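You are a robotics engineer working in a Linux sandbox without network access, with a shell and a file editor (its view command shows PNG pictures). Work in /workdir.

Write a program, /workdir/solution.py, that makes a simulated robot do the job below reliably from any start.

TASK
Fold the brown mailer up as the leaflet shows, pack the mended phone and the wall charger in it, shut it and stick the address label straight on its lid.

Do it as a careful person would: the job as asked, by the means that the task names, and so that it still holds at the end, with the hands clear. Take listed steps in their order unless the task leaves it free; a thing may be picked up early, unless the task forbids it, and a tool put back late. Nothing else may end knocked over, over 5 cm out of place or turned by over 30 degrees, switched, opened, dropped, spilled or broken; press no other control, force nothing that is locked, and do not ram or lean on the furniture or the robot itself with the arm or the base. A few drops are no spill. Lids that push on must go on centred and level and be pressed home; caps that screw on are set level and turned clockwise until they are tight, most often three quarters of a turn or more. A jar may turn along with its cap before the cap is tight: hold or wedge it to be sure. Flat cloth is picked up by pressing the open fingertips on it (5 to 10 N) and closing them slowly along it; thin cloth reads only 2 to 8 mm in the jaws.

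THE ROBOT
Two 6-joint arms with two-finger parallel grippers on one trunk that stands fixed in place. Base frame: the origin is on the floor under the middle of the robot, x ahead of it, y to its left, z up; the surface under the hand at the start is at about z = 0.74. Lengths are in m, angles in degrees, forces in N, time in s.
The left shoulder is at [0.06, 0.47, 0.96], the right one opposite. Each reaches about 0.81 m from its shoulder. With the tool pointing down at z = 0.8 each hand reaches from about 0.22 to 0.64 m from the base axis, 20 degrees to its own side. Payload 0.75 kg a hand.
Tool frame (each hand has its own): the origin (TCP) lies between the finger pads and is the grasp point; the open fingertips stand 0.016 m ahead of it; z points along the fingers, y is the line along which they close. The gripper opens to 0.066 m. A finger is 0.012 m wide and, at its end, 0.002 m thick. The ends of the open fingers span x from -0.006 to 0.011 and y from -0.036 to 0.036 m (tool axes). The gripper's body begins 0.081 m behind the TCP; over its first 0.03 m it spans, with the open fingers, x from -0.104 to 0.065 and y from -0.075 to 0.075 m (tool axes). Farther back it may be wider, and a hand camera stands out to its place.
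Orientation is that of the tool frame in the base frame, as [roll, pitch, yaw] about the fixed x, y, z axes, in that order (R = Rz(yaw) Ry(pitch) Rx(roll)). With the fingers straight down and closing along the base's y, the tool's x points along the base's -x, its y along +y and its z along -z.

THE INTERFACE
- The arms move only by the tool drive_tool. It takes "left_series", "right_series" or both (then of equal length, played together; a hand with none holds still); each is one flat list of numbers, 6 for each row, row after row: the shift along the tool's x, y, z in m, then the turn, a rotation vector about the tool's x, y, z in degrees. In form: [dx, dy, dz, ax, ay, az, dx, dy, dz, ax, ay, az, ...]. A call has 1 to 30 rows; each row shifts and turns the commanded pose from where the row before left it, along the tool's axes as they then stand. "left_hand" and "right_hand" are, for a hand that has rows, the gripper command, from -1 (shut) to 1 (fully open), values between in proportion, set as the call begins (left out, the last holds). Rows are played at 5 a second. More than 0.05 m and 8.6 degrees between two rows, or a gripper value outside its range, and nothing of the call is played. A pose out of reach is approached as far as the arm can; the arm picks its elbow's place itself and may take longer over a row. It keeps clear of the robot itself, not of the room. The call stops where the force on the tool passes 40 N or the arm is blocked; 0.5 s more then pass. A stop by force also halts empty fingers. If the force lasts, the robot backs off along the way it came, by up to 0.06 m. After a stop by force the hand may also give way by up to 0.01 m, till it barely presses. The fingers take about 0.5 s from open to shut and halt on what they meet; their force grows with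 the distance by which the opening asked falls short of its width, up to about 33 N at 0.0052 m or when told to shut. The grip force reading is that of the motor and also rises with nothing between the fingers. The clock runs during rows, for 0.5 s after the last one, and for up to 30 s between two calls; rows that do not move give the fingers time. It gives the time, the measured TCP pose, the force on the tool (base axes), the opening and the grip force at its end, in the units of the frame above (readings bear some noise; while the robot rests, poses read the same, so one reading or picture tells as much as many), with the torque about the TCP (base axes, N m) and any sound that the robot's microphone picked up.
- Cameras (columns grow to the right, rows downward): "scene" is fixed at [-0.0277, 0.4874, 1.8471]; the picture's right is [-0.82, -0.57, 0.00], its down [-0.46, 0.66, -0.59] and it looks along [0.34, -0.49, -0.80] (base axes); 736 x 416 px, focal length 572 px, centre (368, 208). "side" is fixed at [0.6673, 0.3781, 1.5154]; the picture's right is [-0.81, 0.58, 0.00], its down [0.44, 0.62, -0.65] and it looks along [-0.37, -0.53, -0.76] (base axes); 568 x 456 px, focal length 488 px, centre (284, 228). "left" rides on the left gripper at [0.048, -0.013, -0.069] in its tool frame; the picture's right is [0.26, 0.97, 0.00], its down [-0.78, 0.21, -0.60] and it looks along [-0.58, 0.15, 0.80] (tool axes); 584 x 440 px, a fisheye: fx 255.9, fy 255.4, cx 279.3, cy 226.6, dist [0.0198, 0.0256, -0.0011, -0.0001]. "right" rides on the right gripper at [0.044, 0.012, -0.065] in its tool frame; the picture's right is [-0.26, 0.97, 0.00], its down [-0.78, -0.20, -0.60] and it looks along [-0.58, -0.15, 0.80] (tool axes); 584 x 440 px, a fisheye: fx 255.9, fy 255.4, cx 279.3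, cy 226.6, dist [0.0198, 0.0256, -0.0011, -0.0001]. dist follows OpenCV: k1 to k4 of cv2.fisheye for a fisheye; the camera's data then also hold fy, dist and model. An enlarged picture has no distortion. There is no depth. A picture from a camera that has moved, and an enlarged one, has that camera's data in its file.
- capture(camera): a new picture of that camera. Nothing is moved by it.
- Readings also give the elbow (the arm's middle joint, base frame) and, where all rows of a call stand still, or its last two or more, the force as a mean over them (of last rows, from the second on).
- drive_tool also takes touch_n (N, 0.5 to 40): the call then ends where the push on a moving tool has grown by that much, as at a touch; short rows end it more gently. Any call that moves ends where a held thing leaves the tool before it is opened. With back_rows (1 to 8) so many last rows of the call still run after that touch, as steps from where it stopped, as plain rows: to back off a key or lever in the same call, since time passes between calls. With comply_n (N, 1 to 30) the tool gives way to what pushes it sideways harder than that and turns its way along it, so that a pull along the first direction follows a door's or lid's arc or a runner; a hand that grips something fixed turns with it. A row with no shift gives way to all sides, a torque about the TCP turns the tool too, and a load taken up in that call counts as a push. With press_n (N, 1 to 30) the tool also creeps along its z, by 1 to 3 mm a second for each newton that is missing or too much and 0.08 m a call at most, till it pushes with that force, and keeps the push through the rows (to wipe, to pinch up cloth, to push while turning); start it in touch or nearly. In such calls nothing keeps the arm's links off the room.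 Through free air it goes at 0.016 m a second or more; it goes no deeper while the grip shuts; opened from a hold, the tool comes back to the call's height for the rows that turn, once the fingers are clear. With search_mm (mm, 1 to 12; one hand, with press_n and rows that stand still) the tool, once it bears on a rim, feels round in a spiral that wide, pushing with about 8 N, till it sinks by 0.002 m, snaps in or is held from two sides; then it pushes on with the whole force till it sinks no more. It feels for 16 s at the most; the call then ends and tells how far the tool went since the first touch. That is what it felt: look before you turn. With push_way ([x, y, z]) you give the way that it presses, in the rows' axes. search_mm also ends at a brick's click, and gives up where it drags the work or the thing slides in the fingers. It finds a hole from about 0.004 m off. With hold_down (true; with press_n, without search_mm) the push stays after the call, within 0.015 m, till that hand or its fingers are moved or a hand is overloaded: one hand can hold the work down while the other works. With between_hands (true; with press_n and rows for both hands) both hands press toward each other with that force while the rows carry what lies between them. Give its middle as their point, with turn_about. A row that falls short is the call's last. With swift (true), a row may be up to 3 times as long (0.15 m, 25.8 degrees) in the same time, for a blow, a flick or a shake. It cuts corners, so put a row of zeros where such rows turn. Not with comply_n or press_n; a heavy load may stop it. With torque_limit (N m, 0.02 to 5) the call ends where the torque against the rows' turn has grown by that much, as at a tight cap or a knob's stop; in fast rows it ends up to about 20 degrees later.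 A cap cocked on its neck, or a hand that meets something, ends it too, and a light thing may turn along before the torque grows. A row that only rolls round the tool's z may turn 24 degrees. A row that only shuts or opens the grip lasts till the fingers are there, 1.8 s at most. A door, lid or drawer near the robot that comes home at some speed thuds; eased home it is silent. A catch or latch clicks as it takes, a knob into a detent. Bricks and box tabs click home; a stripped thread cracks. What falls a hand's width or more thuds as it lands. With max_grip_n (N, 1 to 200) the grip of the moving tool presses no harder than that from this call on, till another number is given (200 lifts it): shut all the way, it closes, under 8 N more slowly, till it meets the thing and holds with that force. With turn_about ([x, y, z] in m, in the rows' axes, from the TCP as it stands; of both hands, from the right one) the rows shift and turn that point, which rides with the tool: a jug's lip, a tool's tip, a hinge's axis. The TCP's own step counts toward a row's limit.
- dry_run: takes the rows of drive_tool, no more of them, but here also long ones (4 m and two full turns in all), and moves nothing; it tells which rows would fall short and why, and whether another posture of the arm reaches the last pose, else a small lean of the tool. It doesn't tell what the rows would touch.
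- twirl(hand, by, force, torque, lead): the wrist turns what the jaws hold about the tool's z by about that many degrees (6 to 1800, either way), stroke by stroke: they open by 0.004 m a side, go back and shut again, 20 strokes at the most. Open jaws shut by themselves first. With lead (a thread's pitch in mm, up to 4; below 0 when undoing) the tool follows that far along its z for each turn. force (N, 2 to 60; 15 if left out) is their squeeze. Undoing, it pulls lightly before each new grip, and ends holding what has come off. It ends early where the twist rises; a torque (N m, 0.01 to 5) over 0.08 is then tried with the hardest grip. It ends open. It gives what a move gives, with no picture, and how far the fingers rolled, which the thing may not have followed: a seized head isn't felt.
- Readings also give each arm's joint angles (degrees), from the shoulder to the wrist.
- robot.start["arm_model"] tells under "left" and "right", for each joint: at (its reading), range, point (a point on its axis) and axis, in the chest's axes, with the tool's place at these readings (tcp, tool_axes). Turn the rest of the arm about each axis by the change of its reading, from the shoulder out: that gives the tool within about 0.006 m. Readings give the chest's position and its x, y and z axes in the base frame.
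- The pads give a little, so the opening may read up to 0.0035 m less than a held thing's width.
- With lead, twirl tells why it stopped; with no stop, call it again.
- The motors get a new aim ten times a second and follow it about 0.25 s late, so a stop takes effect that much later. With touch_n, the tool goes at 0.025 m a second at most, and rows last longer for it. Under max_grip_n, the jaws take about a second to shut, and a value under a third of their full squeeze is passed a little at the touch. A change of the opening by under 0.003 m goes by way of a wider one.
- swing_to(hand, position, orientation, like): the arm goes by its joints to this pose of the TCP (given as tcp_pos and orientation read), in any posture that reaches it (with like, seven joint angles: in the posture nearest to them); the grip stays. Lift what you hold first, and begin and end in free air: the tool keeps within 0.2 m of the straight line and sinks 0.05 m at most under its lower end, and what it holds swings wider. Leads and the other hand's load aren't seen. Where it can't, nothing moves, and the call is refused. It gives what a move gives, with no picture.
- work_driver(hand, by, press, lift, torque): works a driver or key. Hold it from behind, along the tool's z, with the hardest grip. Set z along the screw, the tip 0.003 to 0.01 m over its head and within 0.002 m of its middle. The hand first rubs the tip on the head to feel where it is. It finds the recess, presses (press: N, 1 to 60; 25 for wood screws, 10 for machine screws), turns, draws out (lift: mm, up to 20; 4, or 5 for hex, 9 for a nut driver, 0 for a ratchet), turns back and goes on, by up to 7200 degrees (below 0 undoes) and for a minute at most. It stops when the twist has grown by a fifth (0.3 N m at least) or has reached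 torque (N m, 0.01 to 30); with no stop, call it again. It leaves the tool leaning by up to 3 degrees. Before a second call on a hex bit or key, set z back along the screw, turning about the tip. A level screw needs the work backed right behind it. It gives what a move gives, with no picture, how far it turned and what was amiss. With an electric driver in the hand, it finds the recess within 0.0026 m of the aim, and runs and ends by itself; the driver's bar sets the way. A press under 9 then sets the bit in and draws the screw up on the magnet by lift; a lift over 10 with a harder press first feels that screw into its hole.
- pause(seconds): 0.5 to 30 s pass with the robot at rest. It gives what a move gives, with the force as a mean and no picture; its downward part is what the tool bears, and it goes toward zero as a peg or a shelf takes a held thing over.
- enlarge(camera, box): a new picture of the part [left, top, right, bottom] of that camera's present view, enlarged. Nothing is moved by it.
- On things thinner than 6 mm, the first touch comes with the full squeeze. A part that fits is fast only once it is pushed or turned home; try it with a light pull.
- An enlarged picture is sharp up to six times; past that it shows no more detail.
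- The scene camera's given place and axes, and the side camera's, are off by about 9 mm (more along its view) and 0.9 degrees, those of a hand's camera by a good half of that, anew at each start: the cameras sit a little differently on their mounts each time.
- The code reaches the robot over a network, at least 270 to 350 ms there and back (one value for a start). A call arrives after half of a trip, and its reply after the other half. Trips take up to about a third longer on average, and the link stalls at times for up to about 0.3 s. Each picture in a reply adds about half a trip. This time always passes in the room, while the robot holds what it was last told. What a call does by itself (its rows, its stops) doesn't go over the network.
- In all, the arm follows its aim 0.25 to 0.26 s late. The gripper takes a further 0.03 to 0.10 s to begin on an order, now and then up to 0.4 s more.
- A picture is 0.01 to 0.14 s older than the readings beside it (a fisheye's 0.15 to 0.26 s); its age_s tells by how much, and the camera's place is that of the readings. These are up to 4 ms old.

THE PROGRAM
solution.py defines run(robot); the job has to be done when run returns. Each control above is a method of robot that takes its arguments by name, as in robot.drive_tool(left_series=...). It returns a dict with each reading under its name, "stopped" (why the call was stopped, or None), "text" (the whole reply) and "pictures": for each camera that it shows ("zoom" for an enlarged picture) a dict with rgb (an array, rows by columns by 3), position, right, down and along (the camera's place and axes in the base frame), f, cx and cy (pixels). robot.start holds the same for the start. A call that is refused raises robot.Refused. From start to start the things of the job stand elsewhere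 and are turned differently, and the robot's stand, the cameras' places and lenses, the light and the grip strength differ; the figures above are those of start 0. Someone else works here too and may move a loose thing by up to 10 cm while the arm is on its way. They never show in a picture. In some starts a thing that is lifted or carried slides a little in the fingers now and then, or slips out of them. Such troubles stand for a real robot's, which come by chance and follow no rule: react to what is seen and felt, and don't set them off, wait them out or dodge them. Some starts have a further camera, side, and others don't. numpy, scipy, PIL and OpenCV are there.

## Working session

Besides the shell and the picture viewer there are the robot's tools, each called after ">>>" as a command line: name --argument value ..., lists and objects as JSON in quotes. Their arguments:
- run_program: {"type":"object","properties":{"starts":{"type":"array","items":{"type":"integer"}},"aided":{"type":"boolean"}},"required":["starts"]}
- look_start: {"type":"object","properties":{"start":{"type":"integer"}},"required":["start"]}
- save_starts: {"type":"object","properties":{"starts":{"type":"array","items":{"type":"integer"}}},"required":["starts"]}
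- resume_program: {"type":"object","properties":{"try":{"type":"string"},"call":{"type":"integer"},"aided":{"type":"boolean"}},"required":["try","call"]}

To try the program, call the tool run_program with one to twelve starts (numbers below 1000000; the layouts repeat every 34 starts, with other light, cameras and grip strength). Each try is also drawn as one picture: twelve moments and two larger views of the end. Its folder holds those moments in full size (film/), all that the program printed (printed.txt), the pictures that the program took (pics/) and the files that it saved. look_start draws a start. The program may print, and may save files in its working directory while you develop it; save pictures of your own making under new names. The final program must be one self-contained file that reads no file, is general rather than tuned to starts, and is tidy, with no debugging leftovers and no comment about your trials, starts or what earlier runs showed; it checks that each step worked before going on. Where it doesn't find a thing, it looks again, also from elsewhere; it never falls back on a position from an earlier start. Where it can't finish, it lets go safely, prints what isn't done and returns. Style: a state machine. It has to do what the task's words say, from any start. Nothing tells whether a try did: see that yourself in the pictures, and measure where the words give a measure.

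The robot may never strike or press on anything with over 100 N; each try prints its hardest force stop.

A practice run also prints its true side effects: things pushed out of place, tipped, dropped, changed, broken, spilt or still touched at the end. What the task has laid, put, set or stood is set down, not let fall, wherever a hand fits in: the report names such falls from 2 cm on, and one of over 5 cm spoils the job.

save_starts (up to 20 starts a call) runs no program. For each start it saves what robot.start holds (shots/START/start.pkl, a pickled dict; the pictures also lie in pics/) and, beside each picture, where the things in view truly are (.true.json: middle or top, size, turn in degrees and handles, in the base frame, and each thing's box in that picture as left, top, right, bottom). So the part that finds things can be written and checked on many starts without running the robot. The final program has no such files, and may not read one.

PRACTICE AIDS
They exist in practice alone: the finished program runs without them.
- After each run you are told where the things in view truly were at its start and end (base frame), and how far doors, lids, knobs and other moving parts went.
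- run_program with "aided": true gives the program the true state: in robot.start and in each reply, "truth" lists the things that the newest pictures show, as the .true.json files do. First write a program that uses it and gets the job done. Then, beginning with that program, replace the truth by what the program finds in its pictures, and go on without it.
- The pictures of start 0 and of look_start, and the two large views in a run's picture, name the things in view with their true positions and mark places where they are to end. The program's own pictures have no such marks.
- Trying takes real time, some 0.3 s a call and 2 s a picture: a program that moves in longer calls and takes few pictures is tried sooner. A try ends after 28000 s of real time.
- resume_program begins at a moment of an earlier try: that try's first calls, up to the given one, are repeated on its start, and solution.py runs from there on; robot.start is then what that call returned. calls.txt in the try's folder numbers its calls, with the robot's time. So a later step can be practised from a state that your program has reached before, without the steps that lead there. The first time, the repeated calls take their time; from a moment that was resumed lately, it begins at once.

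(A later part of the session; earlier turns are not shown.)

```bash
cd /workdir; cat src/poses.py src/sight.py
```

```text
# ---------------------------------------------------------------- hand poses in the mailer's frame

def hand(side, tip, lean=(0, 0), spin=-90, finger=None, gap=66, low=False):
    """A hand pose (mm), written for the right hand and mirrored for the left.

    lean: to where the hand leans from its tip, along u and v; spin: on which side its camera is;
    finger: the tip is that of the finger on this side; low: the tip's lowest corner counts."""
    mirror = np.array([SIGN[side], 1, 1])
    z = -unit([*np.tan(np.radians(lean)), 1]) * mirror
    R = axes(z, np.cross(-UP, np.array([cosd(spin), sind(spin), 0]) * mirror))
    p = np.array(tip, float) * mirror / 1000
    if finger is not None:
        p -= R[:, 1] * np.sign(R[:, 1] @ (np.array([*finger, 0]) * mirror)) * gap / 2000
    if low:
        p[2] += 0.005 * abs(R[2, 0]) + 0.002 * abs(R[2, 1])
    return pose(p, R)


def touching(side, name, spot, folds, lean, spin, off=0):
    """The pose that lays shut fingertips on the outer face of a panel of the right half, or off mm from it.

    Where the finger's flank would meet the panel's edge first, the tip stands that much farther off."""
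    P = panel_poses(folds)[name]
    normal, edge = -P[:3, 2], apply(P, RIM[RIM_PANEL == NAMES.index(name)])
    tip = apply(P, [spot[0] / 1000, spot[1] / 1000, 0]) * 1000
    tip += normal * (np.abs(normal @ hand('right', tip, lean, spin)[:3, :2]) @ [5, 2])
    while hand_distance(hand('right', tip, lean, spin), 0, edge).min() < 0:
        tip += normal
    return hand(side, tip + off * normal, lean, spin)


def on_card(side, u, v, lean, spin=-90):
    return hand(side, [u, v, CARD * 1000], lean, spin, low=True)


def across_ear(side, lean, z=1, v=51.3, gap=62, rock=0, u=98):
    """The open hand across a front ear, turned about the fingertip that stands v before the floor's middle."""
    turned = pose(np.array([SIGN[side] * u, -v, z]) / 1000, rot([-np.radians(lean), 0, 0]))
    return turned @ hand(side, [0, 0, 0], (rock, 0), 0, (0, 1), gap)


def tipping(grasp, a):
    """The hand that holds the front wall upright, with the floor tipped up about the back crease."""
    return pose([0, 0.103 * (1 - cosd(a)), 0.103 * sind(a)]) @ grasp


def before_front(side, a, off=0):
    """Shut fingers whose flank meets the front wall's edge."""
    return hand(side, [25, -61 - 59 * cosd(a) - off, max(6, 59 * sind(a) - 15)], (22, -5))


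def on_front(side, a):
    return touching(side, 'front', (25, -96), {'front': a}, (22, -5), -90)


def behind_back(side, a, inward=0):
    """Shut fingers under the lid, then ever nearer to the back crease as the wall goes over."""
    r = np.interp(a, [85, 135, 142], [180, 70, 50]) - inward
    lean = np.interp(a, [70, 125], [58, 20]), np.interp(a, [70, 110], [0, 10])
    return hand(side, [np.interp(a, [85, 140], [45, 10]), 51.5 + r * cosd(a) + 6 * sind(a), r * sind(a) - 3 * cosd(a)], lean)


def holding(side, front, u=45, lean=25, tilt=0):
    return hand(side, [u, -51.5 - 45 * cosd(front) + tilt / 4, 32], (lean, tilt), 180)


def on_ear(side, wall, a, off=0):
    """Shut fingers behind an ear. At a back ear they begin low, lest the wall lean in, and lean away from the lid's wing."""
    if a < 0:
        return pose([0, -WALLS[wall] * 0.05 * sind(a), 0]) @ on_ear(side, wall, 0, off)
    folds = {'front': 90, 'back': np.interp(a, [90, 165], [88, 66]), f'right {wall} ear': a}
    if wall == 'front':
        return touching(side, 'right front ear', (118, -77), folds, (53, np.interp(a, [60, 120], [0, -10])), -100, off)
    lean = np.interp(a, [0, 130], [50, 42]), np.interp(a, [0, 45, 90], [0, -12, -20])
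    return touching(side, 'right back ear', (120, np.interp(a, [30, 90], [70, 77])), folds, lean, -88, off)


def on_back(side, a, off=0):
    return touching(side, 'right wing', (97, 135), {'back': a}, (55, 5), -90, off)


def under_side(side, u):
    return hand(side, [u, -12, 22], (50, 0))


def on_side(side, a, off=0):
    lean, spin = np.interp(a, [25, 45, 70, 92], [50, 42, 32, 22]), np.interp(a, [45, 70, 92], [-90, -45, 30])
    return touching(side, 'right inner', (186, -12), {'right outer': a}, (lean, 0), spin, off)


def astride_side(side, u, z, lean, gap):
    return hand(side, [u, -8, z], (lean, -6), 90, (-1, 0), gap)


def on_roof(side, outer, top, inner, off=0):
    """The open hand's inner finger on an inner wall that is bent over already."""
    tip = apply(panel_poses({'right outer': outer, 'right top': top, 'right inner': inner})['right inner'], [0.186, 0, -off / 1000])
    return astride_side(side, tip[0] * 1000, tip[2] * 1000, 16, 48)


def on_rim(side, z, u=79.5, outer=90):
    wall = lambda a: panel_poses({f'{side} outer': a})[f'{side} outer']
    return wall(outer) @ inv(wall(90)) @ hand(side, [u, -8, z], (0, -12), 0)


def on_wing(side, lid, a, off=0):
    """Shut fingers behind a wing; the lid and the back wall give way to their push."""
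    folds = {'back': np.interp(a, [80, 130], [91, 84]), 'lid': lid + np.interp(a, [70, 140], [10, -8]), 'right wing': a}
    return touching(side, 'right wing', (117, 155), folds, (55, np.interp(a, [60, 150], [0, -25])), -90, off)


def pinching_tuck(side, back, lid, tuck):
    frame = lambda **folds: panel_poses({'back': back, **folds})['tuck']
    tip = apply(frame(), [0, 0.246, CARD / 2]) * 1000
    return frame(lid=lid, tuck=tuck) @ inv(frame()) @ hand(side, [20, *tip[1:]], (20, 4), 180)


def steadying(side, z):
    return hand(side, [86, 0, z], (42, 0), 0, gap=60, low=True)


def lid_spot(r, lid, tuck=0):
    """A spot (mm) on the outside of the tuck flap, r beyond its crease, or on the lid if r is below zero."""
    poses = panel_poses({'back': np.interp(lid, [-45, -30], [85, 89]), 'lid': lid, 'tuck': tuck})
    return apply(poses['tuck' if r > 0 else 'lid'], [0.02, 0.2102 + r / 1000, 0]) * 1000


def behind_lid(side, lid, r, lean, off=0):
    """The open hand's far finger behind the lid, r from the tuck flap's crease."""
    tip = max(lid_spot(-r, lid), lid_spot(0, lid) - r * np.array([0, sind(lean), cosd(lean)]), key=lambda p: p[1])
    return hand(side, tip + [0, off, 0], (10, lean), 180, (0, 1))


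def astride_lid(side, lid, tuck, a, b):
    """One finger on the lid and one on the tuck flap, a and b from their crease: the pose and the opening."""
    A, B = lid_spot(-a, lid), lid_spot(b, lid, tuck)
    gap = np.linalg.norm(A - B)
    return hand(side, A, (10, np.degrees(np.arcsin((B[2] - A[2]) / gap))), 180, (0, 1), gap), gap / 1000


def on_lid(side, lid, lean=0, gap=66):
    return hand(side, lid_spot(-47, lid), (10, lean), 180, (0, 1), gap)


def gripping(lean, z):
    """The right hand across the middle of a thing that lies with its length along u."""
    return hand('right', [0, 0, z], (lean, 0), 180)


def pinching_label(swing, spin, back=0, up=0):
    """The left hand at the near end of the label, in the label's frame; it may swing about its closing line."""
    T = hand('left', [0, -28 - back, up], (0, -50), spin)
    return T @ pose(R=rot([0, np.radians(swing), 0]))


LABEL_SPOT = pose([0.016, 0, 0.061])
WATCHING = LABEL_SPOT @ hand('right', [55, 50, 75], (35, 25), 180)
LABEL_GRIPS = ((0, 0), (0, 180), (20, 0), (-20, 180), (40, 0), (-40, 180), (-40, 0), (40, 180))


def laying(grip, a, up=0, back=0):
    """The hand that holds the label by its near end, with its far end on the lid and a degrees between them."""
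    return LABEL_SPOT @ pinching_label(*grip, 66 * cosd(a) - 65 + back, 66 * sind(a) + up)


def label_in_fingers(grip):
    """The label's frame in that of the hand, once it stands straight out from the fingers."""
    return inv(pinching_label(*grip)) @ pose([0, -0.028, 0], rot([np.radians(-40), 0, 0])) @ pose([0, 0.028, 0])


def on_label(u=0, v=25, z=0):
    return LABEL_SPOT @ hand('right', [u, v, z], (25, 28), 180, low=True)


def dabbing(v, z=0):
    return LABEL_SPOT @ hand('right', [0, v, z], (0, 0), -90)

# ---------------------------------------------------------------- seeing

# Hand poses from which a hand's camera looks at the blank: tip (mm), lean, spin.
VIEWS = (((260, 60, 190), (0, -15), -90), ((150, 10, 150), (45, 0), -90), ((110, 130, 160), (30, -30), -90),
         ((0, 70, 150), (40, -15), -140), ((70, 90, 150), (20, 5), 180), ((130, 60, 210), (5, -20), 185),
         ((120, 30, 150), (10, 10), -90), ((40, 30, 160), (20, -25), -20), ((110, 50, 150), (10, -5), 35),
         ((60, 40, 220), (25, -10), -60))
# How far off joints, arm base, hand camera and fixed camera may be.
ARM_DOUBT = np.r_[np.radians([1.5, 1, 1, 3, 2, 4]), [0.003] * 3, np.radians([0.4] * 3), [0.005] * 3, np.radians([0.5] * 3)]
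CAMERA_DOUBT = np.r_[0.008, 0.008, 0.015, np.radians([0.9] * 3)]


class Sight(Bench):
    """Finds the true places of cameras, hands and things."""

    def __init__(self, robot):
        super().__init__(robot)
        self.cameras = robot.start['pictures']
        self.fixed = [name for name in self.cameras if name not in SIDES]
        self.nominal = {name: camera_pose(data) for name, data in self.cameras.items()}
        for side, arm in self.arm.items():
            self.nominal[side] = inv(arm.measured @ TIP) @ self.nominal[side]
        self.mount, self.trusted, self.chance = dict(self.nominal), [], np.random.default_rng(0)

    def eye(self, name, q=None):
        return self.arm[name].true(q) @ self.mount[name] if name in SIDES else self.mount[name]

    def picture(self, name, data):
        q = self.arm[name].q if name in SIDES else None
        picture = Picture(data, self.eye(name, q), np.vstack([STAND_BALLS] + [arm.balls() for arm in self.arm.values()]))
        picture.name, picture.q = name, q
        return picture

    def capture(self, name):
        return self.picture(name, self.robot.capture(camera=name)['pictures'][name])

    def close_up(self, name, X):
        """A fixed camera's enlarged picture of these points."""
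        whole = self.picture(name, self.cameras[name])
        px, size = whole.pixels(X), np.array(whole.clear.shape[::-1])
        half = size / 2 * np.clip(((np.ptp(px, axis=0) + 30) / size).max(), 0.25, 0.9)
        middle = np.clip((px.min(0) + px.max(0)) / 2, half, size - half)
        box = np.r_[middle - half, middle + half].astype(int).tolist()
        return self.picture(name, self.robot.enlarge(camera=name, box=box)['pictures']['zoom'])

    def share_in_view(self, name, X):
        picture = self.picture(name, self.cameras[name])
        return picture.read(picture.free, picture.pixels(X)).mean()

    def tour(self):
        """Pictures of the blank and its surroundings from all cameras, with the hands high above the table."""
        frame = on_table(np.clip(self.box[0, 3], 0.29, 0.33), np.clip(self.box[1, 3], -0.12, 0.08), -90)
        card, pictures, best = card_points(self.box, {}), [], dict.fromkeys(self.fixed, -1)
        self.park(*SIDES)
        for side in SIDES:
            for T in [frame @ hand(side, *view) for view in VIEWS] + [self.parking(side)]:
                if self.arm[side].ease(T[None])[0] > 3:
                    self.travel(side, T, OPEN)
                    pictures.append(self.capture(side))
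                for name in self.fixed:
                    share = self.share_in_view(name, card)
                    if share > best[name] + 0.2:
                        best[name] = share
                        pictures += [self.capture(name), self.close_up(name, card)]
        return pictures

    def adjust(self, x):
        """Take these corrections for the blank, the arms and the cameras."""
        self.box = on_table(*x[:3])
        for (side, arm), d in zip(self.arm.items(), x[3:39].reshape(2, 18) * ARM_DOUBT):
            shoulder = pose(arm.chain.points[1])
            arm.offset, arm.base = d[:6], shoulder @ nudge(d[6:12]) @ inv(shoulder)
            self.mount[side] = self.nominal[side] @ nudge(d[12:])
        for name, d in zip(self.fixed, x[39:].reshape(-1, 6) * CAMERA_DOUBT):
            self.mount[name] = self.nominal[name] @ nudge(d)

    def calibrate(self, pictures):
        """Find the corrections under which all pictures show the blank in one place. Gives how many of a hand's do, at least."""
        x = np.r_[where(self.box), np.zeros(36 + 6 * len(self.fixed))]
        self.adjust(x)
        for p in pictures:
            turn_to_blank(p, self.box)
        for reaches in ((14, 10, 7, 5, 3, 3), (7, 5, 3, 3), (4, 3, 3)):
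            fits = []
            for p in pictures:
                H, count = fit_to_blank(p, self.box, reaches)
                doubt = 4 * np.linalg.inv(H) + np.diag(np.repeat([0.0003, 0.001], 3) ** 2)
                if count > 40:
                    fits.append((p, inv(self.box) @ p.T, np.linalg.inv(np.linalg.cholesky(doubt))))

            def misfits(x):
                self.adjust(x)
                return np.array([W @ deviation(self.box @ T, self.eye(p.name, p.q)) for p, T, W in fits]).reshape(-1, 6)

            def residuals(x):
                r = misfits(x)
                return np.r_[(r / (1 + np.sum(r * r, 1, keepdims=True) / 25) ** 0.4).ravel(), x[3:]]
            x = least_squares(residuals, x, x_scale=np.r_[0.003, 0.003, 0.5, np.ones(len(x) - 3)], max_nfev=25).x
            agree = np.linalg.norm(misfits(x), axis=1) < 8
            for p in pictures:
                p.T = self.eye(p.name, p.q)
        sound = Counter(fit[0].name for ok, fit in zip(agree, fits) if ok)
        self.trusted = [name for name in self.fixed if sound[name]]
        return min(sound[side] for side in SIDES)

    def pictures_of(self, X):
        """Pictures from the hands' cameras, and from the fixed ones that have the points in view."""
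        return [self.capture(side) for side in SIDES] + [self.close_up(c, X) for c in self.trusted if self.share_in_view(c, X) > 0.25]

    def pictures_past(self, X):
        """Such pictures, without what the mailer hides of the points."""
        return [p.mask_mailer(self.box, self.folds, X.mean(0)) for p in self.pictures_of(X)]

    def peek(self, X, shown=None):
        """One more picture, if a hand is free: from where its camera best sees the points X, or what shown gives for an eye."""
        frame, views = on_table(*X.mean(0)[:2], -90), []
        masked = lambda picture: picture if shown else picture.mask_mailer(self.box, self.folds, X.mean(0))
        for side, arm in self.arm.items():
            if side == self.holder or arm.force.any() or arm.load or arm.T[2, 3] < TABLE + 0.02:
                continue
            for T in (frame @ hand(side, *view) for view in VIEWS):
                if arm.ease(T[None])[0] > 3 and self.spare(T, arm.gap, self.obstacles(side), None) > 0.03:
                    balls = np.vstack([arm.balls(arm.posture(T)), self.arm[OTHER[side]].balls()])
                    blind = masked(Picture(self.cameras[side], T @ self.mount[side], balls))
                    Y = shown(blind.T[:3, 3]) if shown else X
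                    C = apply(inv(blind.T), Y)
                    worth = blind.read(blind.free, blind.pixels(Y)) @ (C[:, 2].clip(0) ** 2 / np.linalg.norm(C, axis=1) ** 3)
                    views.append((worth * self.chance.uniform(0.75, 1), side, T))
        if not views:
            return []
        _, side, T = max(views, key=lambda view: view[0])
        home = self.arm[side].goal
        self.travel(side, T)
        picture = self.capture(side)
        self.travel(side, home)
        return [masked(picture)]

    def look(self, *creases, near=None, closely=False):
        """Find the mailer's place and folds anew. The named creases may have any angle; closely: they have to be seen well."""
        pictures = self.pictures_of(card_points(self.box, self.folds))
        fit = track(pictures, self.box, self.folds, creases, near)
        for crease in ('floor',) + creases * closely:
            def shown(eye):
                X, _, _, panels, _ = edges_in_view(self.folds, apply(inv(self.box), eye))
                return apply(self.box, X[CARRIES[panels, NAMES.index(crease)]])
            if fit.borne_out(crease) < 0.4:
                print('  peek', crease, round(fit.borne_out(crease), 2))  #dev
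                pictures += self.peek(self.box[None, :3, 3], shown)
                fit = track(pictures, self.box, self.folds, creases, near)
        self.looked(pictures, fit, creases, near)  #dev
        if fit.borne_out() < 0.3:
            raise Trouble('the mailer is not seen plainly')
        self.box, self.folds = fit.box, {name: a * (abs(a) > 3.5) for name, a in fit.folds.items()}
        self.folds.update({name: 90 for name in locked(self.folds) if name not in WALLS})
        self.notice(pictures)

    def notice(self, pictures):
        """Where bare table shows in place of a loose thing, seek that round about."""
        for name, last in list(self.room.things.items()):
            if name in TOPS and any(p.at(p.table, top_points(name, last, 0.6)).mean() > 0.6 for p in pictures):
                spot = top_of(name, last)[:3, 3]
                T, plain = seek([p.mask_mailer(self.box, self.folds, spot) for p in pictures], name, self.room.around(name, 0.15))
                print('  notice', name, where(T) * [1e3, 1e3, 1], round(plain, 2))  #dev
                if plain > PLAIN:
                    self.room.note(name, T)

    def search(self, name, pictures, allowed, places, found=(None, -1)):
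        """Seek a thing in the pictures, and look at these places from above till it is plain."""
        for place in [None, *places]:
            if place is not None:
                pictures += self.peek(top_points('label', on_table(*place[:2], 0, -0.05), 1.5))
            found = plainest([found, seek(pictures, name, allowed)])
            self.found(name, pictures, *found)  #dev
            if found[1] > PLAIN:
                return found[0]
        raise Trouble(f'the {name} is not found')

    def find(self, name):
        """The pose of a loose thing on the table, seen anew."""
        last = self.room.things[name]
        pictures = self.pictures_past(top_points(name, last))
        T, plain = fit_face(pictures, name, top_of(name, last))
        self.found(name, pictures, T, plain)  #dev
        if plain < 1.5 * PLAIN:
            round_about = where(last) + [(0, 0, 0), (0, 0.07, 0), (0, -0.07, 0), (-0.07, 0, 0)]
            T = self.search(name, pictures, self.room.around(name, 0.2), round_about, (T, plain))
        return self.room.note(name, T)
```

```bash
cd /workdir; cat src/plan.py
```

```text
# ---------------------------------------------------------------- making room to work

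PLACES = grid(np.arange(0.25, 0.425, 0.0125), np.arange(-0.26, 0.17, 0.02), np.arange(-135, -44, 5))
RESTS = grid(np.arange(0.22, 0.62, 0.02), np.arange(-0.5, 0.05, 0.02), np.arange(-180, 180, 30))
FLOOR = np.column_stack([PANELS['floor'].outline, np.zeros(4)])
AMPLE = 0.016
HALF_TURNS = (np.eye(4), np.diag([-1., -1, 1, 1]))
GOODS = ('phone', 'charger')
DRAG_SPOTS = ((115, 20), (115, -25), (105, 80), (100, 165), (58, 85), (58, 160), (58, 20), (135, -5), (170, 0), (185, 25))
DRAG_LEANS = (((20, -10), -90), ((20, 15), -90), ((10, -10), -90), ((20, 15), 180), ((10, -10), -135))


def outline_points(folds):
    frames = np.array(list(panel_poses(folds).values()))
    return (np.einsum('nij,nj->ni', frames[RIM_PANEL, :3, :3], RIM) + frames[RIM_PANEL, :3, 3])[RIM_CREASE == 0][::3]


def footprint(name):
    return lattice(*np.outer(SIZES[name][:2], [-0.5, 0.5]), (0.008, 0.008), step=0.012)


class Planner(Sight):
    """Chooses places at which the hands can do a step, and moves the mailer and the goods there.

    A need is a hand, its pose in the frame of a thing and its opening."""

    def __init__(self, robot):
        super().__init__(robot)
        self.held, self.borrowed, self.spoilt = None, None, []

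    def card_margin(self, frames, but=(), off=()):
        """The room round the mailer at each of many frames; it is also to keep off open hands at the poses off."""
        edges = self.room.clearance(carried(frames, outline_points(self.folds)), but).min(1)
        margin = np.minimum(edges, self.room.support(carried(frames, FLOOR)).min(1))
        for T in off:
            for k in np.array_split(np.flatnonzero(margin > -0.01), 16):
                X = carried(frames[k], card_points(np.eye(4), self.folds)[::5])
                margin[k] = np.minimum(margin[k], hand_distance(T, OPEN, X.reshape(-1, 3)).reshape(X.shape[:2]).min(1).clip(0.018) - 0.013)
        return margin

    def hand_margin(self, frames, needs, margin=AMPLE, but=()):
        """The room that the needs leave, at most the given margin, for each of many frames."""
        frames = np.array(frames)
        margin = np.minimum(margin, np.full(len(frames), AMPLE))
        for side, T, _ in needs:
            k = np.flatnonzero(margin > -0.01)
            if len(k):
                margin[k] = np.minimum(margin[k], (self.arm[side].ease(frames[k] @ T) - 2) * 0.002)
            if T[2, 3] < 0.004:
                margin[k] = np.minimum(margin[k], self.room.support(carried(frames[k], apply(T, FINGERTIPS))).min(1))
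        for side, T, gap in needs:
            k = np.flatnonzero(margin > -0.01)
            X = carried(frames[k], hand_points(T, gap))
            stand = np.maximum(X[..., 0] - STAND_FRONT - 0.004, X[..., 2] - STAND_TOP).min(1)
            margin[k] = np.min([margin[k], 2 * stand, self.room.clearance(X, but).min(1) - 0.003], axis=0)
        return margin

    def best_place(self, ways, but=(), off=()):
        """Of several ways, each a list of needs, the one with most room; the place for it and its margin."""
        here = where(self.box)
        places = np.vstack([here, PLACES])
        frames = frames_at(places)
        card = np.minimum(self.card_margin(frames, but, off), AMPLE)
        tight = max(0, 0.004 - self.card_margin(frames[:1], but)[0])
        held = [self.grasp(self.holder)] if self.holder else []
        for f in (1, 0.8, 0.6, 0.4, 0.2):
            k = 1 + np.flatnonzero(card[1:] > -0.01)
            passing = frames_at(here + f * (places[k] - here))
            card[k] = np.minimum(card[k], 3 * (self.card_margin(passing, but) + tight))
            if f in (1, 0.6):
                card[k] = self.hand_margin(passing, held, card[k], but)
        cost = 0.03 * np.linalg.norm((places - here) * [1, 1, 0.002], axis=1) + 1e-4 * np.abs(places[:, 2] + 90)
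        cost[0] -= 0.007
        for place in self.spoilt:
            cost += 0.008 * np.exp(-np.sum(((places - place) / [0.04, 0.06, 15]) ** 2, 1))
        margins = np.array([self.hand_margin(frames, needs, card, but) for needs in ways.values()])
        scores = np.minimum(margins, 10 * margins) - cost - 0.001 * np.arange(len(ways))[:, None]
        way, k = np.unravel_index(scores.argmax(), scores.shape)
        return list(ways)[way], frames[k] if k else None, margins[way, k]

    def make_room(self, ways, off=()):
        """Move the mailer to where one of the ways can be done. Gives that way."""
        for _ in range(6):
            way, place, margin = self.best_place(ways, (), off)
            if margin < 0.0049 and set(GOODS) & set(self.room.things):
                other_way, other_place, wider = self.best_place(ways, GOODS)
                if wider > margin + (0.005 if margin > 0 else 0.001):
                    end = self.box if other_place is None else other_place
                    self.clear_away(np.vstack([card_points(between(self.box, end, f), self.folds) for f in np.linspace(0, 1, 5)]
                                              + [hand_points(end @ T, gap) for _, T, gap in ways[other_way]]))
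            print('room',way,None if place is None else where(place)*[1e3,1e3,1],round(margin*1000))  #dev
            if margin < -0.004:
                raise Trouble('there is no room to work')
            if place is None:
                return way
            if not self.holder and min(self.folds['front'], self.folds['back']) > 45 and self.folds['lid'] < 60:
                sprung = [s for s in SIDES if 15 < self.folds[f'{s} outer'] < 80]
                holds = self.off_card([(s, holding(s, self.folds['front'], u, 25, tilt), 0.036)
                                       for tilt in (0, 6) for u in (45, 0, -45) for s in SIDES if s not in sprung], 'lid')
                if holds:
                    (side, T, _), room = self.roomiest(holds, [self.box, place], [1, 0.2])
                    if room > 0 or sprung:
                        self.take_hold(side, T)
                        continue
            self.move(place)
            if self.hand_margin([self.box], ways[way], self.card_margin(self.box[None], (), off))[0] > min(0.005, margin - 0.003):
                return way
        raise Trouble('the mailer does not go where it is put')

    # ---- moving the mailer

    def grasp(self, side):
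        return side, inv(self.box) @ self.arm[side].T, self.arm[side].gap

    def look(self, *creases, **options):
        super().look(*creases, **options)
        self.held = self.grasp(self.holder)[1] if self.holder else None

    def follow(self):
        """The mailer has gone along with the hand that holds it."""
        self.box = on_table(*where(self.arm[self.holder].T @ inv(self.held)))

    def sweep(self, side, at, way, angles, force, most):
        """Push a flap round: at gives the hand's pose for an angle and way the push. A hand that lags pushes harder."""
        for start, a in zip(angles, angles[1:]):
            for poses in ([at(x) for x in np.linspace(start, a, 4)[1:]], [at(a)], [at(a)]):
                self.work(side, poses, force * np.array(way(a)), step=0.012)
                self.follow()
                lag = (self.box @ at(a) - self.arm[side].T)[:3, 3] @ unit(self.arm[side].force)
                force = np.clip(force + 70 * (lag - 0.001), 0.5, most)
                if lag < 0.005:
                    break
            self.st(f'{a:.0f} F{force:.1f}', side)  #dev

    def roomiest(self, needs, frames, weights=1):
        """Of several needs, the one with most room at all the frames, and its margin; earlier ones are liked better."""
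        margins = np.array([(AMPLE + (self.hand_margin(frames, [need]) - AMPLE) * weights).min() for need in needs])
        k = np.argmax(np.minimum(margins, 10 * margins) - np.linspace(0, 0.011, len(needs)))
        return needs[k], margins[k]

    def off_card(self, needs, crease='floor'):
        """Those of the needs at which the hand keeps off what a crease carries above the table."""
        poses = panel_poses({**self.folds, 'floor': 0})
        X = np.vstack([apply(T, FILL[name]) for name, T in poses.items() if carries(crease, name)])
        X = X[X[:, 2] > 0.012]
        return [(side, T, gap) for side, T, gap in needs
                if min(hand_distance(P, gap, X).min(initial=1) for P in (T, raised(T, 25), backed(T, 50))) > 0.006]

    def drags(self):
        """Ways to bear on the mailer to slide it, with two shut hands or one open one: for each hand the needs to choose from."""
        if self.folds['lid'] > 60:
            return [[[(s, hand(s, [0, 0, 61], (10, 0), 180, low=True), 0.06) for s in BOTH if not self.arm[s].load]]]
        pair, single = [], []
        for s in SIDES:
            if self.folds[f'{s} outer'] > 80:
                pair.append([(s, steadying(s, 61.5), 0.06)])
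                single += pair[-1]
            else:
                spots = [(u, v) for u, v in DRAG_SPOTS if v < 50 or self.folds['back'] < 8]
                pair.append(self.off_card([(s, on_card(s, *spot, *way), 0) for way in DRAG_LEANS for spot in spots]))
                single += [(s, on_card(s, u, 0, (lean, 0), 180), 0.06) for u, lean in ((160, 25), (170, 10))]
        return [pair, [single]] if all(pair) else [[single]]

    def reach(self, side, T, gap):
        """Travel to a pose in the mailer's frame, and make sure that the mailer is still there."""
        before = self.box
        self.travel(side, self.box @ T, gap)
        if not self.holder:
            self.look(near=side)
            if np.divide(apart(before, self.box), (0.012, 4)).max() > 1:
                raise Trouble('the mailer has been moved')

    def press(self, force, *needs):
        """Set fingertips on the card and bear down."""
        for side, T, gap in needs:
            self.reach(side, raised(T, 18 + 1000 * max(0, 0.0515 - T[1, 3]) * sind(self.folds['floor'])), gap)
        self.go({side: [self.box @ raised(T, h) for h in (6, 2, -1.5)] for side, T, _ in needs}, step=0.005)
        self.folds['floor'] = 0
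        self.bear_down(force, *(side for side, _, _ in needs))

    def carry(self, sides, place, weight, friction):
        """Move the hands that are on the mailer so that it comes to a place."""
        grasps = {s: inv(self.box) @ self.arm[s].goal for s in sides}
        pull = {s: (place @ T - self.box @ T)[:3, 3] for s, T in grasps.items()}
        self.go({}, force={s: friction * d / (np.linalg.norm(d) + 0.01) - weight * UP for s, d in pull.items()})
        self.go({s: [between(self.box, place, f) @ T for f in (0.25, 0.5, 0.75, 1)] for s, T in grasps.items()}, step=0.013, turn=4)
        self.box = place
        self.settle(*sides, within=0.004, tries=2)

    def move(self, place):
        """Take the mailer to a place, or as far toward it as there is room: by its front wall, or by pressing on it."""
        if self.holder:
            self.park(OTHER[self.holder], beside=place)
            self.relax(self.holder)
            self.carry([self.holder], place, 1, 0)
            return self.look()
        plans = []
        for part, choices in product((1, 0.6, 0.3), self.drags()):
            frames = [between(self.box, place, part * f) for f in (0, 0.5, 1)]
            needs, margins = zip(*(self.roomiest(choice, frames) for choice in choices))
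            plans.append((min(margins), needs, frames[-1]))
            if min(margins) > 0:
                break
        _, needs, place = max(plans, key=lambda plan: plan[0])
        print('drag', len(plans), [(s[0], (T[:3, 3] * 1000).round()[:2], g) for s, T, g in needs], round(_ * 1000))  #dev
        sides = [side for side, _, _ in needs]
        self.park(*SIDES)
        self.press(6, *needs)
        for _ in range(3):
            self.carry(sides, place, 6, 3 / len(sides))
            self.look()
            if np.divide(apart(self.box, place), (0.004, 2)).max() < 1:
                break
        self.lift_off(*sides)
        self.park(*sides)
        self.look()

    def take_hold(self, side, T):
        self.park(OTHER[side])
        self.reach(side, backed(T, 50), 0.036)
        self.work(side, [T], step=0.015)
        self.settle(side, within=0.002)
        if self.close(side, 0, wait=4) < 0.0008:
            raise Trouble('the front wall is not between the fingers')
        self.holder, self.folds['front'] = side, 90
        self.look()

    def hold(self, side, u=45, lean=25):
        """Have the front wall between the fingers of this hand."""
        if self.holder == side and np.divide(apart(self.grasp(side)[1], holding(side, 90, u, lean)), (0.015, 4)).max() < 1:
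            return
        self.make_room({side: [(side, holding(side, 80, u, lean), 0.036)]})
        self.let_go()
        self.take_hold(side, holding(side, self.folds['front'], u, lean))

    def let_go(self):
        side, self.holder = self.holder, None
        if side:
            self.relax(side)
            self.close(side, 0.036)
            self.back_off(side)
            self.park(side)
            self.look('front')

    # ---- moving the goods

    def grip_margin(self, name, frames, lean, mailer=True):
        """The room for the hand to grip a thing at each of many frames; the mailer may be left out."""
        margin = self.hand_margin(frames, [('right', gripping(lean, z), OPEN) for z in (5, 50)], but=[name])
        card, k = card_points(self.box, self.folds), np.flatnonzero(margin > -0.01)
        if mailer and len(k):
            X = carried(np.array(frames)[k], np.vstack([hand_points(gripping(lean, z), OPEN)[::2] for z in (5, 50)]))
            near = cKDTree(card[card[:, 2] > TABLE + 0.006]).query(X, distance_upper_bound=0.04)[0]
            margin[k] = np.minimum(margin[k], near.min(1) - 0.014)
        return margin

    def grips(self, name, mailer=True):
        """The ways to pick a thing up: for each lean of the hand that has room, the frame in which to grip it."""
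        frames = [self.room.things[name] @ turn for turn in HALF_TURNS]
        margins = {lean: self.grip_margin(name, frames, lean, mailer) for lean in (8, -8, 20, -20)}
        return {lean: frames[margin.argmax()] for lean, margin in margins.items() if margin.max() > 0.002}

    def rest_margin(self, name, frames):
        """The room round a thing at each of many frames."""
        rim = carried(frames, footprint(name))
        card = cKDTree(card_points(self.box, self.folds)[:, :2]).query(rim[..., :2])[0] - 0.008
        return np.min([self.room.support(rim) - 0.006, self.room.clearance(rim, [name]), card], axis=0).min(1)

    def fetch(self, name):
        """Slide a thing that cannot be gripped where it lies to a spot nearby where it can."""
        here = where(self.room.things[name])
        shifts = grid(np.arange(-0.12, 0.121, 0.012), np.arange(-0.12, 0.121, 0.012), [0])
        margin = np.max([self.grip_margin(name, frames_at(here + shifts) @ turn, 8) for turn in HALF_TURNS], axis=0)
        margin = np.min([margin] + [self.rest_margin(name, frames_at(here + f * shifts)) + 0.02 * (1 - f) for f in (0.3, 0.6, 1)], axis=0)
        shift = shifts[np.argmax(margin - 0.05 * np.linalg.norm(shifts, axis=1))]
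        print('fetch',name,here*[1e3,1e3,1],shift*1e3,round(margin.max()*1000))  #dev
        ends = [on_table(*here[:2] + d, -90) for d in (0, shift[:2])]
        top = SIZES[name][2] * 1000
        tips = [('right', hand('right', [0, 0, top], lean, low=True), 0) for lean in ((10, 0), (0, 25), (35, -30))]
        T = max(tips, key=lambda need: self.hand_margin(ends, [need], but=[name]).min())[1]
        self.travel('right', raised(ends[0] @ T, 20), 0)
        self.settle('right', within=0.003)
        self.go({'right': [raised(ends[0] @ T, h) for h in (5, -1)]}, step=0.005)
        self.go({}, force={'right': 20 * shift - 4 * UP}, wait=1)
        self.go({'right': raised(ends[1] @ T, -1)}, step=0.01)
        self.lift_off('right')
        self.room.things[name] = on_table(*here + shift)
        self.park('right')
        raise Again

    def pick(self, name, lean):
        arm = self.arm['right']
        frame = self.grips(name)[lean]
        self.travel('right', frame @ gripping(lean, 45), OPEN)
        self.settle('right', within=0.003)
        found = self.find(name)
        found = min((found @ turn for turn in HALF_TURNS), key=lambda F: apart(F, frame)[1])
        if np.divide(apart(found, frame), (0.015, 12)).max() > 1:
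            raise Trouble(f'the {name} has been moved')
        self.go({'right': found @ gripping(lean, 25)})
        self.settle('right', within=0.0015)
        self.go({'right': found @ gripping(lean, 5)}, step=0.008)
        if abs(self.close('right', 0, wait=5) - SIZES[name][1]) > 0.007:
            raise Trouble(f'the {name} is not between the fingers')
        self.borrowed, arm.load = (name, arm.goal), (inv(arm.goal) @ self.room.things.pop(name), SIZES[name])

    def put(self, name, T, height):
        """Set the held thing down from above, so that the hand ends at a pose."""
        self.go({'right': raised(self.arm['right'].goal, height)}, step=0.015)
        self.travel('right', raised(T, height))
        self.settle('right', within=0.002)
        self.go({'right': raised(T, 22)}, step=0.015)
        self.go({'right': T}, step=0.006, wait=1)
        if abs(self.arm['right'].gap - SIZES[name][1]) > 0.007:
            raise Slipped(f'the {name} has slipped out')
        self.room.note(name, T @ self.arm['right'].load[0])
        self.close('right', min(OPEN, self.arm['right'].gap + 0.007), wait=3)
        self.borrowed = None
        self.go({'right': raised(T, 20)}, step=0.008)
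        self.go({'right': raised(T, height + 10)})

    def put_back(self):
        """Return a carried thing to where it was taken from; if it has slipped out, expect it under the hand."""
        arm = self.arm['right']
        if self.borrowed:
            name, T = self.borrowed
            if abs(arm.gap - SIZES[name][1]) < 0.007:
                self.put(name, T, 30)
            else:
                self.room.note(name, arm.T @ arm.load[0])
                self.borrowed = arm.load = None

    def clear_away(self, used):
        """If one of the goods lies near these points, set it aside."""
        used = used[used[:, 2] < TABLE + 0.04]
        away = {name: block_distance(T, SIZES[name], used).min() for name, T in self.room.things.items() if name in GOODS}
        name = min(away, key=away.get)
        if away[name] > 0.012:
            return
        self.let_go()
        self.find(name)
        lean = next(iter(self.grips(name)), None)
        if lean is None:
            self.fetch(name)
        frames = frames_at(RESTS)
        margin = np.minimum(self.grip_margin(name, frames, lean), self.rest_margin(name, frames) - 0.008)
        free = cKDTree(used[:, :2]).query(carried(frames, footprint(name))[..., :2])[0].min(1)
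        k = np.argmax(np.minimum(free, 0.1) + 20 * np.minimum(margin, 0.006))
        print('aside',name,RESTS[k],free[k],margin[k])  #dev
        if margin[k] > 0 and free[k] > max(away[name], 0) + 0.006:
            self.pick(name, lean)
            self.put(name, frames[k] @ gripping(lean, 5.5), 30)
            self.park('right')
            raise Again
```

```bash
cd /workdir; sed -n 1,310p src/job.py
```

```text
# ---------------------------------------------------------------- the job

ROLLING = ((82, 82, 12, 45, 1), (73, 72, 5, 45, 2), (69, 62, 0, 45, 4), (69, 59, 0, 45, 4.5), (48, 60, 0, 49, 1.5),
           (47, 50, 0, 48, 1), (52, 38, 0, 42, 1), (58, 26, 0, 34, 1), (59, 11, 0, 32, 0))   # u, z, lean, opening, force
TILTING = ((-35, 16, 0), (-20, 16, 3), (-5, 16, 15), (8, 17, 28), (16, 20, 36), (24, 23, 36))
TUCKING = ((28, 68, 26, 38), (35, 82, 33, 36), (42, 96, 40, 35), (49, 108, 46, 34), (57, 116, 50, 34), (66, 114, 51, 32),
           (74, 108, 49, 24), (80, 102, 47, 15))


class Job(Planner):
    """The states. Each looks, does what is left of its step, checks it and names the next state."""

    def __init__(self, robot):
        super().__init__(robot)
        self.pressed, self.packed, self.label_grip, self.labelled, self.failures = set(), [], None, False, Counter()

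    def survey(self):
        """Find the blank, look at it from all round to learn the true places of hands and cameras, and map the table."""
        for side, arm in self.arm.items():
            self.swing(side, arm.q)
        score, box = find_blank([self.capture(name) for name in self.cameras])
        if score > 0.35:
            self.box = box
        pictures = self.tour()
        self.keep('tour', pictures)  #dev
        score, self.box = find_blank(pictures)
        if score < 0.3 or self.calibrate(pictures) < 5:
            raise Trouble('the flat mailer is not found')
        pictures = [p for p in pictures if p.name in SIDES or p.name in self.trusted]
        table, heights = relief(pictures, self.box)
        allowed = {name: table if name == 'label' else open_cells(table, heights) for name in TOPS}
        things = {name: self.search(name, pictures, allowed[name], grid((0.3, 0.4), (-0.3, 0.3, 0))) for name in TOPS}
        self.room = Room(table, heights, things)
        return 'clear_table'

    def clear_table(self):
        """Set aside goods that lie close to the blank or where the open lid will be."""
        self.clear_away(np.vstack([card_points(self.box, self.folds), grid(np.arange(0.3, 0.58, 0.012), np.arange(-0.12, 0.2, 0.012), [TABLE])]))
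        return 'crease_front'

    def expect(self, least, *creases):
        """Look at these creases; they have to be folded at least so far."""
        self.look(*creases, closely=True)
        for crease in creases:
            if self.folds[crease] < least:
                raise Trouble(f'the {crease} stands at {self.folds[crease]:.0f} degrees')

    def crease_front(self):
        """Give the front wall a first bend, so that a finger can push it up."""
        self.look('front')
        if self.folds['front'] > 16:
            return 'stand_front'
        floor = lambda s: (s, on_card(s, 62, -5, (32, 0)), 0)
        turns = ((-2, 0, 98), (56, 0, 98), (26, 22, 98), (0, 22, 98), (0, 10, 146))
        side = self.make_room({s: [floor(OTHER[s])] + [(s, across_ear(s, a, rock=rock, u=u), OPEN) for a, rock, u in turns] for s in BOTH})
        self.park(side)
        self.press(10, floor(OTHER[side]))
        for lean in (-2, -1, -3, -2):
            self.lever(side, lean)
            self.look('front', closely=True)
            if self.folds['front'] > 16:
                break
        self.park(side)
        self.lift_off(OTHER[side])
        self.park(OTHER[side])
        self.expect(16, 'front')
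        return 'stand_front'

    def lever(self, side, lean):
        """Grip a front ear by its edges, with one fingertip in the slit beside it, and turn it about the front crease."""
        arm, at = self.arm[side], lambda *args, **more: across_ear(side, *args, **more)
        self.travel(side, self.box @ at(lean, 18 + 59 * sind(self.folds['front'])), 0.062)
        self.work(side, [at(lean, 10)], step=0.006)
        self.settle(side)
        self.look(near=side)
        self.work(side, [at(lean, 4)])
        self.settle(side)
        self.work(side, [at(lean)], step=0.003)
        try:
            self.bear_down(14, side)
            self.st('landed', side)  #dev
            for squeeze in (20, 26):
                self.close(side, 0.042, squeeze, wait=6)
            self.st('squeezed', side)  #dev
            for angles, force in (((4, 10), 15), ((16, 22, 28), 15), ((34, 40, 46), 15), ((51, 56), 11), ((48, 40, 32, 26), 3)):
                if 0.0495 < arm.gap < 0.0545:
                    self.work(side, [at(a, 1, 53.5, arm.gap * 1000) for a in angles], (0, 0, -force), sliding=True)
                    self.st('turned', side)  #dev
                    lean = angles[-1]
            self.folds['front'] = 22 * (lean == 26)
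        finally:
            self.rock_out(side)

    def rock_out(self, side):
        """Open the fingers, rock the one that is wedged in the slit loose and draw it out at the slit's end."""
        arm = self.arm[side]
        T = inv(self.box) @ arm.T
        lean = np.degrees(np.arcsin(-T[1, 2]))
        v = -T[1, 3] * 1000 - arm.gap * 500 * cosd(lean)
        self.work(side, [across_ear(side, lean, 1.5, v, 58)], (0, 0, 0), 0.058, wait=1, sliding=True)
        self.work(side, [across_ear(side, lean, z, v, 58, rock) for z, rock in ((2, 8), (4, 22), (6, 0))], (0, 0, 2), sliding=True)
        self.work(side, [across_ear(side, lean, z, v, 58, rock, u) for z, rock, u in ((7, 15, 108), (8, 0, 125), (9, 10, 142))],
                  (2, 0, 1), step=0.008, sliding=True)
        self.st('rocked', side)  #dev
        self.work(side, [across_ear(side, lean, 16, v, 58, 10, 146)], (0, 0, 0), step=0.01, sliding=True)
        self.back_off(side, 0.04)

    def crease_back(self):
        """With the back wall held flat, tip the floor up by the front wall."""
        wall = lambda s: (s, on_card(s, 20, 95, (28, 8)), 0)
        needs = lambda s: [wall(OTHER[s])] + [(s, tipping(holding(s, 90, 15), a), 0.036) for a in (0, 40, 76)]
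        side = self.make_room({s: needs(s) for s in BOTH})
        other = OTHER[side]
        self.hold(side, 15)
        self.make_room({side: needs(side)})
        grasp = self.grasp(side)[1]
        self.press(14, wall(other))
        self.work(side, [tipping(grasp, a) for a in range(4, 61, 8)], (0, 0, 0), step=0.016)
        for a in (66, 71, 76, 80):
            self.work(side, [tipping(grasp, a)], step=0.016)
            if self.grasp(side)[1][1, 3] > tipping(grasp, 65)[1, 3]:
                break
        self.st('tipped')  #dev
        self.work(side, [tipping(grasp, a) for a in (62, 52, 40)], step=0.016)
        self.relax(other)
        self.go({other: self.box @ hand(other, [120, 60, 110], (28, 0)), side: self.box @ tipping(grasp, 20)}, step=0.02)
        self.work(side, [tipping(grasp, a) for a in (10, 0)], step=0.016)
        self.folds['back'] = 30
        self.park(other)
        self.expect(21, 'back')
        self.let_go()
        return 'stand_front'

    def stand_front(self):
        """Push the front wall over, with the floor held down, so far that it stays upright."""
        start = self.folds['front']
        if start < 14:
            return 'crease_front'
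        if start > 72:
            return 'stand_back' if self.folds['back'] > 20 else 'crease_back'
        floor = lambda s: (s, on_card(s, 54, 30, (28, 0)), 0)
        side = self.make_room({s: [floor(OTHER[s]), (s, before_front(s, start, 12), 0), (s, on_front(s, 155), 0)] for s in BOTH})
        other = OTHER[side]
        self.let_go()
        self.park(side)
        self.press(16, floor(other))
        self.reach(side, raised(before_front(side, start, 12), 45), 0)
        self.work(side, [before_front(side, start, 12)], step=0.015)
        self.settle(side, within=0.002)
        for a in (a for a in (start + 1, 40, 60, 90, 120, 140, 150, 155) if a > start):
            push = self.box[:3, :3] @ (np.array([0, min(2.5 / sind(a) + 1.5, 8), 0]) if a < 70 else 2.5 * np.array([0, sind(a), cosd(a)]))
            poses = [before_front(side, x) if x < 65 else on_front(side, x) for x in np.linspace(start, a, 4)[1:]]
            self.go({side: [self.box @ T for T in poses]}, step=0.012, force={side: push, other: -16 * UP - push * [0.4, 0.4, 0]})
            if a<95: self.st('push',side)  #dev
            start = a
        self.st('front')  #dev
        self.go({side: [self.box @ on_front(side, a) for a in np.linspace(155, 70, 8)]}, force={side: np.zeros(3), other: -16 * UP})
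        self.work(side, [raised(on_front(side, 70), 40)])
        self.folds['front'] = 80
        self.lift_off(other)
        self.park(other, side)
        self.expect(72, 'front')
        return 'stand_front'

    def stand_back(self):
        """Push the lid over from behind, so far that the back wall stays upright."""
        start = min(self.folds['back'], 80) - 9
        wall = lambda s: (s, on_card(s, 160, 0, (25, 0), 180), 0.06)
        side = self.make_room({s: [wall(OTHER[s]), (s, backed(behind_back(s, start), 45), 0)]
                               + [(s, behind_back(s, a), 0) for a in (start, 60, 80, 95, 110, 125, 155)] for s in BOTH})
        self.let_go()
        self.press(15, wall(OTHER[side]))
        self.travel(side, self.box @ backed(behind_back(side, start), 45), 0)
        self.work(side, [behind_back(side, start)], step=0.015)
        push = lambda a, force: force * np.array([0, -sind(a), cosd(a)])
        for a, force in ((90, 0.5), (120, 1), (142, 2)):
            self.work(side, [behind_back(side, x) for x in np.linspace(start, a, 7)], push(a, force), step=0.025, wait=1)
            start = a
        inward, force = 0, 1
        while force < 18:
            v, z = apply(inv(self.box), self.arm[side].T[:3, 3])[1:] - [0.0515, 0]
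            a, inward = np.degrees(np.arctan2(z, v)) + 10, np.clip(inward + 600 * (np.hypot(v, z) - 0.051) * (force > 1), 0, 7)
            if a > 159.5:
                break
            force += np.clip((160 - a) / 3, 1, 2)
            self.work(side, [behind_back(side, a, inward)], push(a, force), step=0.008, wait=4, sliding=True)
            if force>10: self.st(f'F{force:.0f} a{a:.0f} in{inward:.0f}', side)  #dev
        self.work(side, [behind_back(side, 146)], (0, 0, 0))
        self.work(side, [behind_back(side, a) for a in np.linspace(140, 80, 10)] + [backed(behind_back(side, 80), 80)])
        self.folds['back'] = 90
        self.lift_off(OTHER[side])
        self.park(OTHER[side], side)
        self.look('front')
        self.expect(85 - 4 * self.failures['stand_back'], 'back')
        return 'fold_ears'

    def steady(self, side, needs, *grip):
        """Have the other hand hold the mailer down where this one has room for its needs."""
        self.hold(OTHER[side], *grip)
        self.make_room({side: needs})
        self.bear_down(8, OTHER[side])
        self.follow()

    def fold_ears(self):
        """Push each ear in past square, so that it springs back to square."""
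        self.look(*(f'{side} {wall} ear' for side in SIDES for wall in WALLS))
        for side in SIDES:
            for wall, v in WALLS.items():
                ear = f'{side} {wall} ear'
                if self.folds[ear] > 72:
                    continue
                start = self.folds[ear]
                near = on_ear(side, wall, start, 14)
                self.steady(side, [(side, T, 0) for T in (backed(near, 40), near)]
                            + [(side, on_ear(side, wall, a), 0) for a in (0, 30, 60, 90, 130, 165)])
                self.travel(side, self.box @ backed(near, 40), 0)
                self.work(side, [near], step=0.015)
                self.settle(side, within=0.002)
                self.sweep(side, lambda a: on_ear(side, wall, a), lambda a: (-sind(a), -v * cosd(a), 0),
                           [start - 10] + [a for a in (-5, 20, 50, 90, 130, 165) if a > start + 8], 1.4, 4)
                self.work(side, [on_ear(side, wall, a) for a in (135, 110, 95, 85)] + [backed(on_ear(side, wall, 85), 60)], (0, 0, 0), step=0.012)
                self.folds[ear] = 82
                self.expect(72, ear)
            self.right_back(side)
        return 'fold_sides'

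    def right_back(self, side):
        """Ease the back wall upright again, if it has been drawn back."""
        if self.folds['back'] < 85 and self.holder == OTHER[side]:
            near = on_back(side, self.folds['back'], 12)
            self.steady(side, [(side, T, 0) for T in (backed(near, 70), near, on_back(side, 96))])
            self.travel(side, self.box @ backed(near, 70), 0)
            self.work(side, [near], step=0.02)
            self.work(side, [on_back(side, 99)], (0, -1, 0), step=0.005)
            self.work(side, [on_back(side, 86, 6)], (0, 0, 0), step=0.004)
            self.work(side, [backed(on_back(side, 86, 12), 70)])
            self.folds['back'] = 88
            self.look('back')

    def fold_sides(self):
        """Raise each outer wall and roll its inner wall over the ears till the tab clicks into its slot."""
        for side in BOTH:
            if self.folds[f'{side} outer'] < 80:
                self.pressed.discard(side)
                self.fold_side(side)
            if side not in self.pressed:
                self.press_rim(side)
                self.pressed.add(side)
        return 'fold_wings'

    def fold_side(self, side):
        """Roll a side in, from flat or from where it has sprung back to."""
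        outer, top, inner = (self.folds[f'{side} {part}'] for part in CHAIN)
        rolling = [(side, astride_side(side, *ROLLING[k][:4]), 0.049) for k in (0, -1)] + [(side, on_rim(side, 60), 0)]
        if top + inner > 45:
            self.steady(side, rolling + [(side, on_roof(side, outer, top, inner, 15), 0.048), (side, on_rim(side, 80, 84, outer), 0)])
            self.crease_rim(side, outer)
            self.travel(side, self.box @ on_roof(side, outer, 50, inner, 15), 0.048)
            self.settle(side, within=0.002, tries=2)
            self.work(side, [on_roof(side, a, 50, inner, -3) for a in np.linspace(outer, 86, 5)], (-0.5, 0, -0.5), step=0.008, sliding=True)
            self.st('roof', side)  #dev
            self.roll_side(side, ROLLING[4:])
        else:
            first = [under_side(side, 235), under_side(side, 182)] if outer < 22 else [on_side(side, outer, 25)]
            self.steady(side, rolling + [(side, T, 0) for T in first + [on_side(side, 50), on_side(side, 92)]])
            self.travel(side, self.box @ first[0], 0)
            self.raise_side(side)
            self.roll_side(side, ROLLING)

    def press_rim(self, side):
        """Press a rolled side's rim down, so that its tab goes home."""
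        if self.arm[side].T[2, 3] > TABLE + 0.12:
            self.steady(side, [(side, on_rim(side, 60), 0)])
        self.travel(side, self.box @ on_rim(side, 74), 0)
        self.settle(side)
        self.work(side, [on_rim(side, 68), on_rim(side, 61)], step=0.004)
        self.bear_down(9, side)
        self.st('rim', side)  #dev
        self.lift_off(side)
        self.folds.update({f'{side} {part}': 90 for part in ROLLED}, back=86)
        self.park(side)
        self.expect(80, f'{side} outer')

    def crease_rim(self, side, outer):
        """Draw a side that has sprung open upright by its corner, and press its rim flat."""
        self.travel(side, self.box @ on_rim(side, 80, 84, outer), 0)
        self.settle(side)
        for a in np.linspace(outer, 90, 4):
            self.work(side, [on_rim(side, 65, 84, a)], (-2.5 * cosd(a) - sind(a), 0, -2.5 * sind(a) + cosd(a)), step=0.005)
        self.st('drawn', side)  #dev
        self.work(side, [on_rim(side, 60, 81)], (0, 0, -9), step=0.003, wait=1)
        self.st('flat', side)  #dev
        self.work(side, [on_rim(side, z, 84, a) for z, a in ((64, 85), (68, 68), (85, 55))], (0, 0, 0), step=0.008)

    def raise_side(self, side):
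        """Tilt the mailer so that a finger gets under the flat side, and sweep that up."""
        other = OTHER[side]
        home, start = self.arm[other].goal, self.folds[f'{side} outer']
        reach, most = (0.212, 12) if self.folds[f'{other} outer'] < 45 else (0.09, 15)
        edge = self.box @ pose([-SIGN[side] * reach, 0, 0])
        tilted = lambda a: edge @ pose(R=rot([0, -SIGN[side] * np.radians(a), 0])) @ inv(edge) @ home
        if start < 22:
            self.go({other: [tilted(a) for a in (4, 8, most)]}, force={other: np.zeros(3)})
            self.work(side, [under_side(side, 182)], step=0.012)
            self.go({side: [self.box @ on_side(side, a) for a in (22, 30, 38)], other: [tilted(a) for a in (8, 4, 0)]}, step=0.012)
            self.bear_down(8, other)
            self.follow()
            start = 38
        self.st('lowered')  #dev
```

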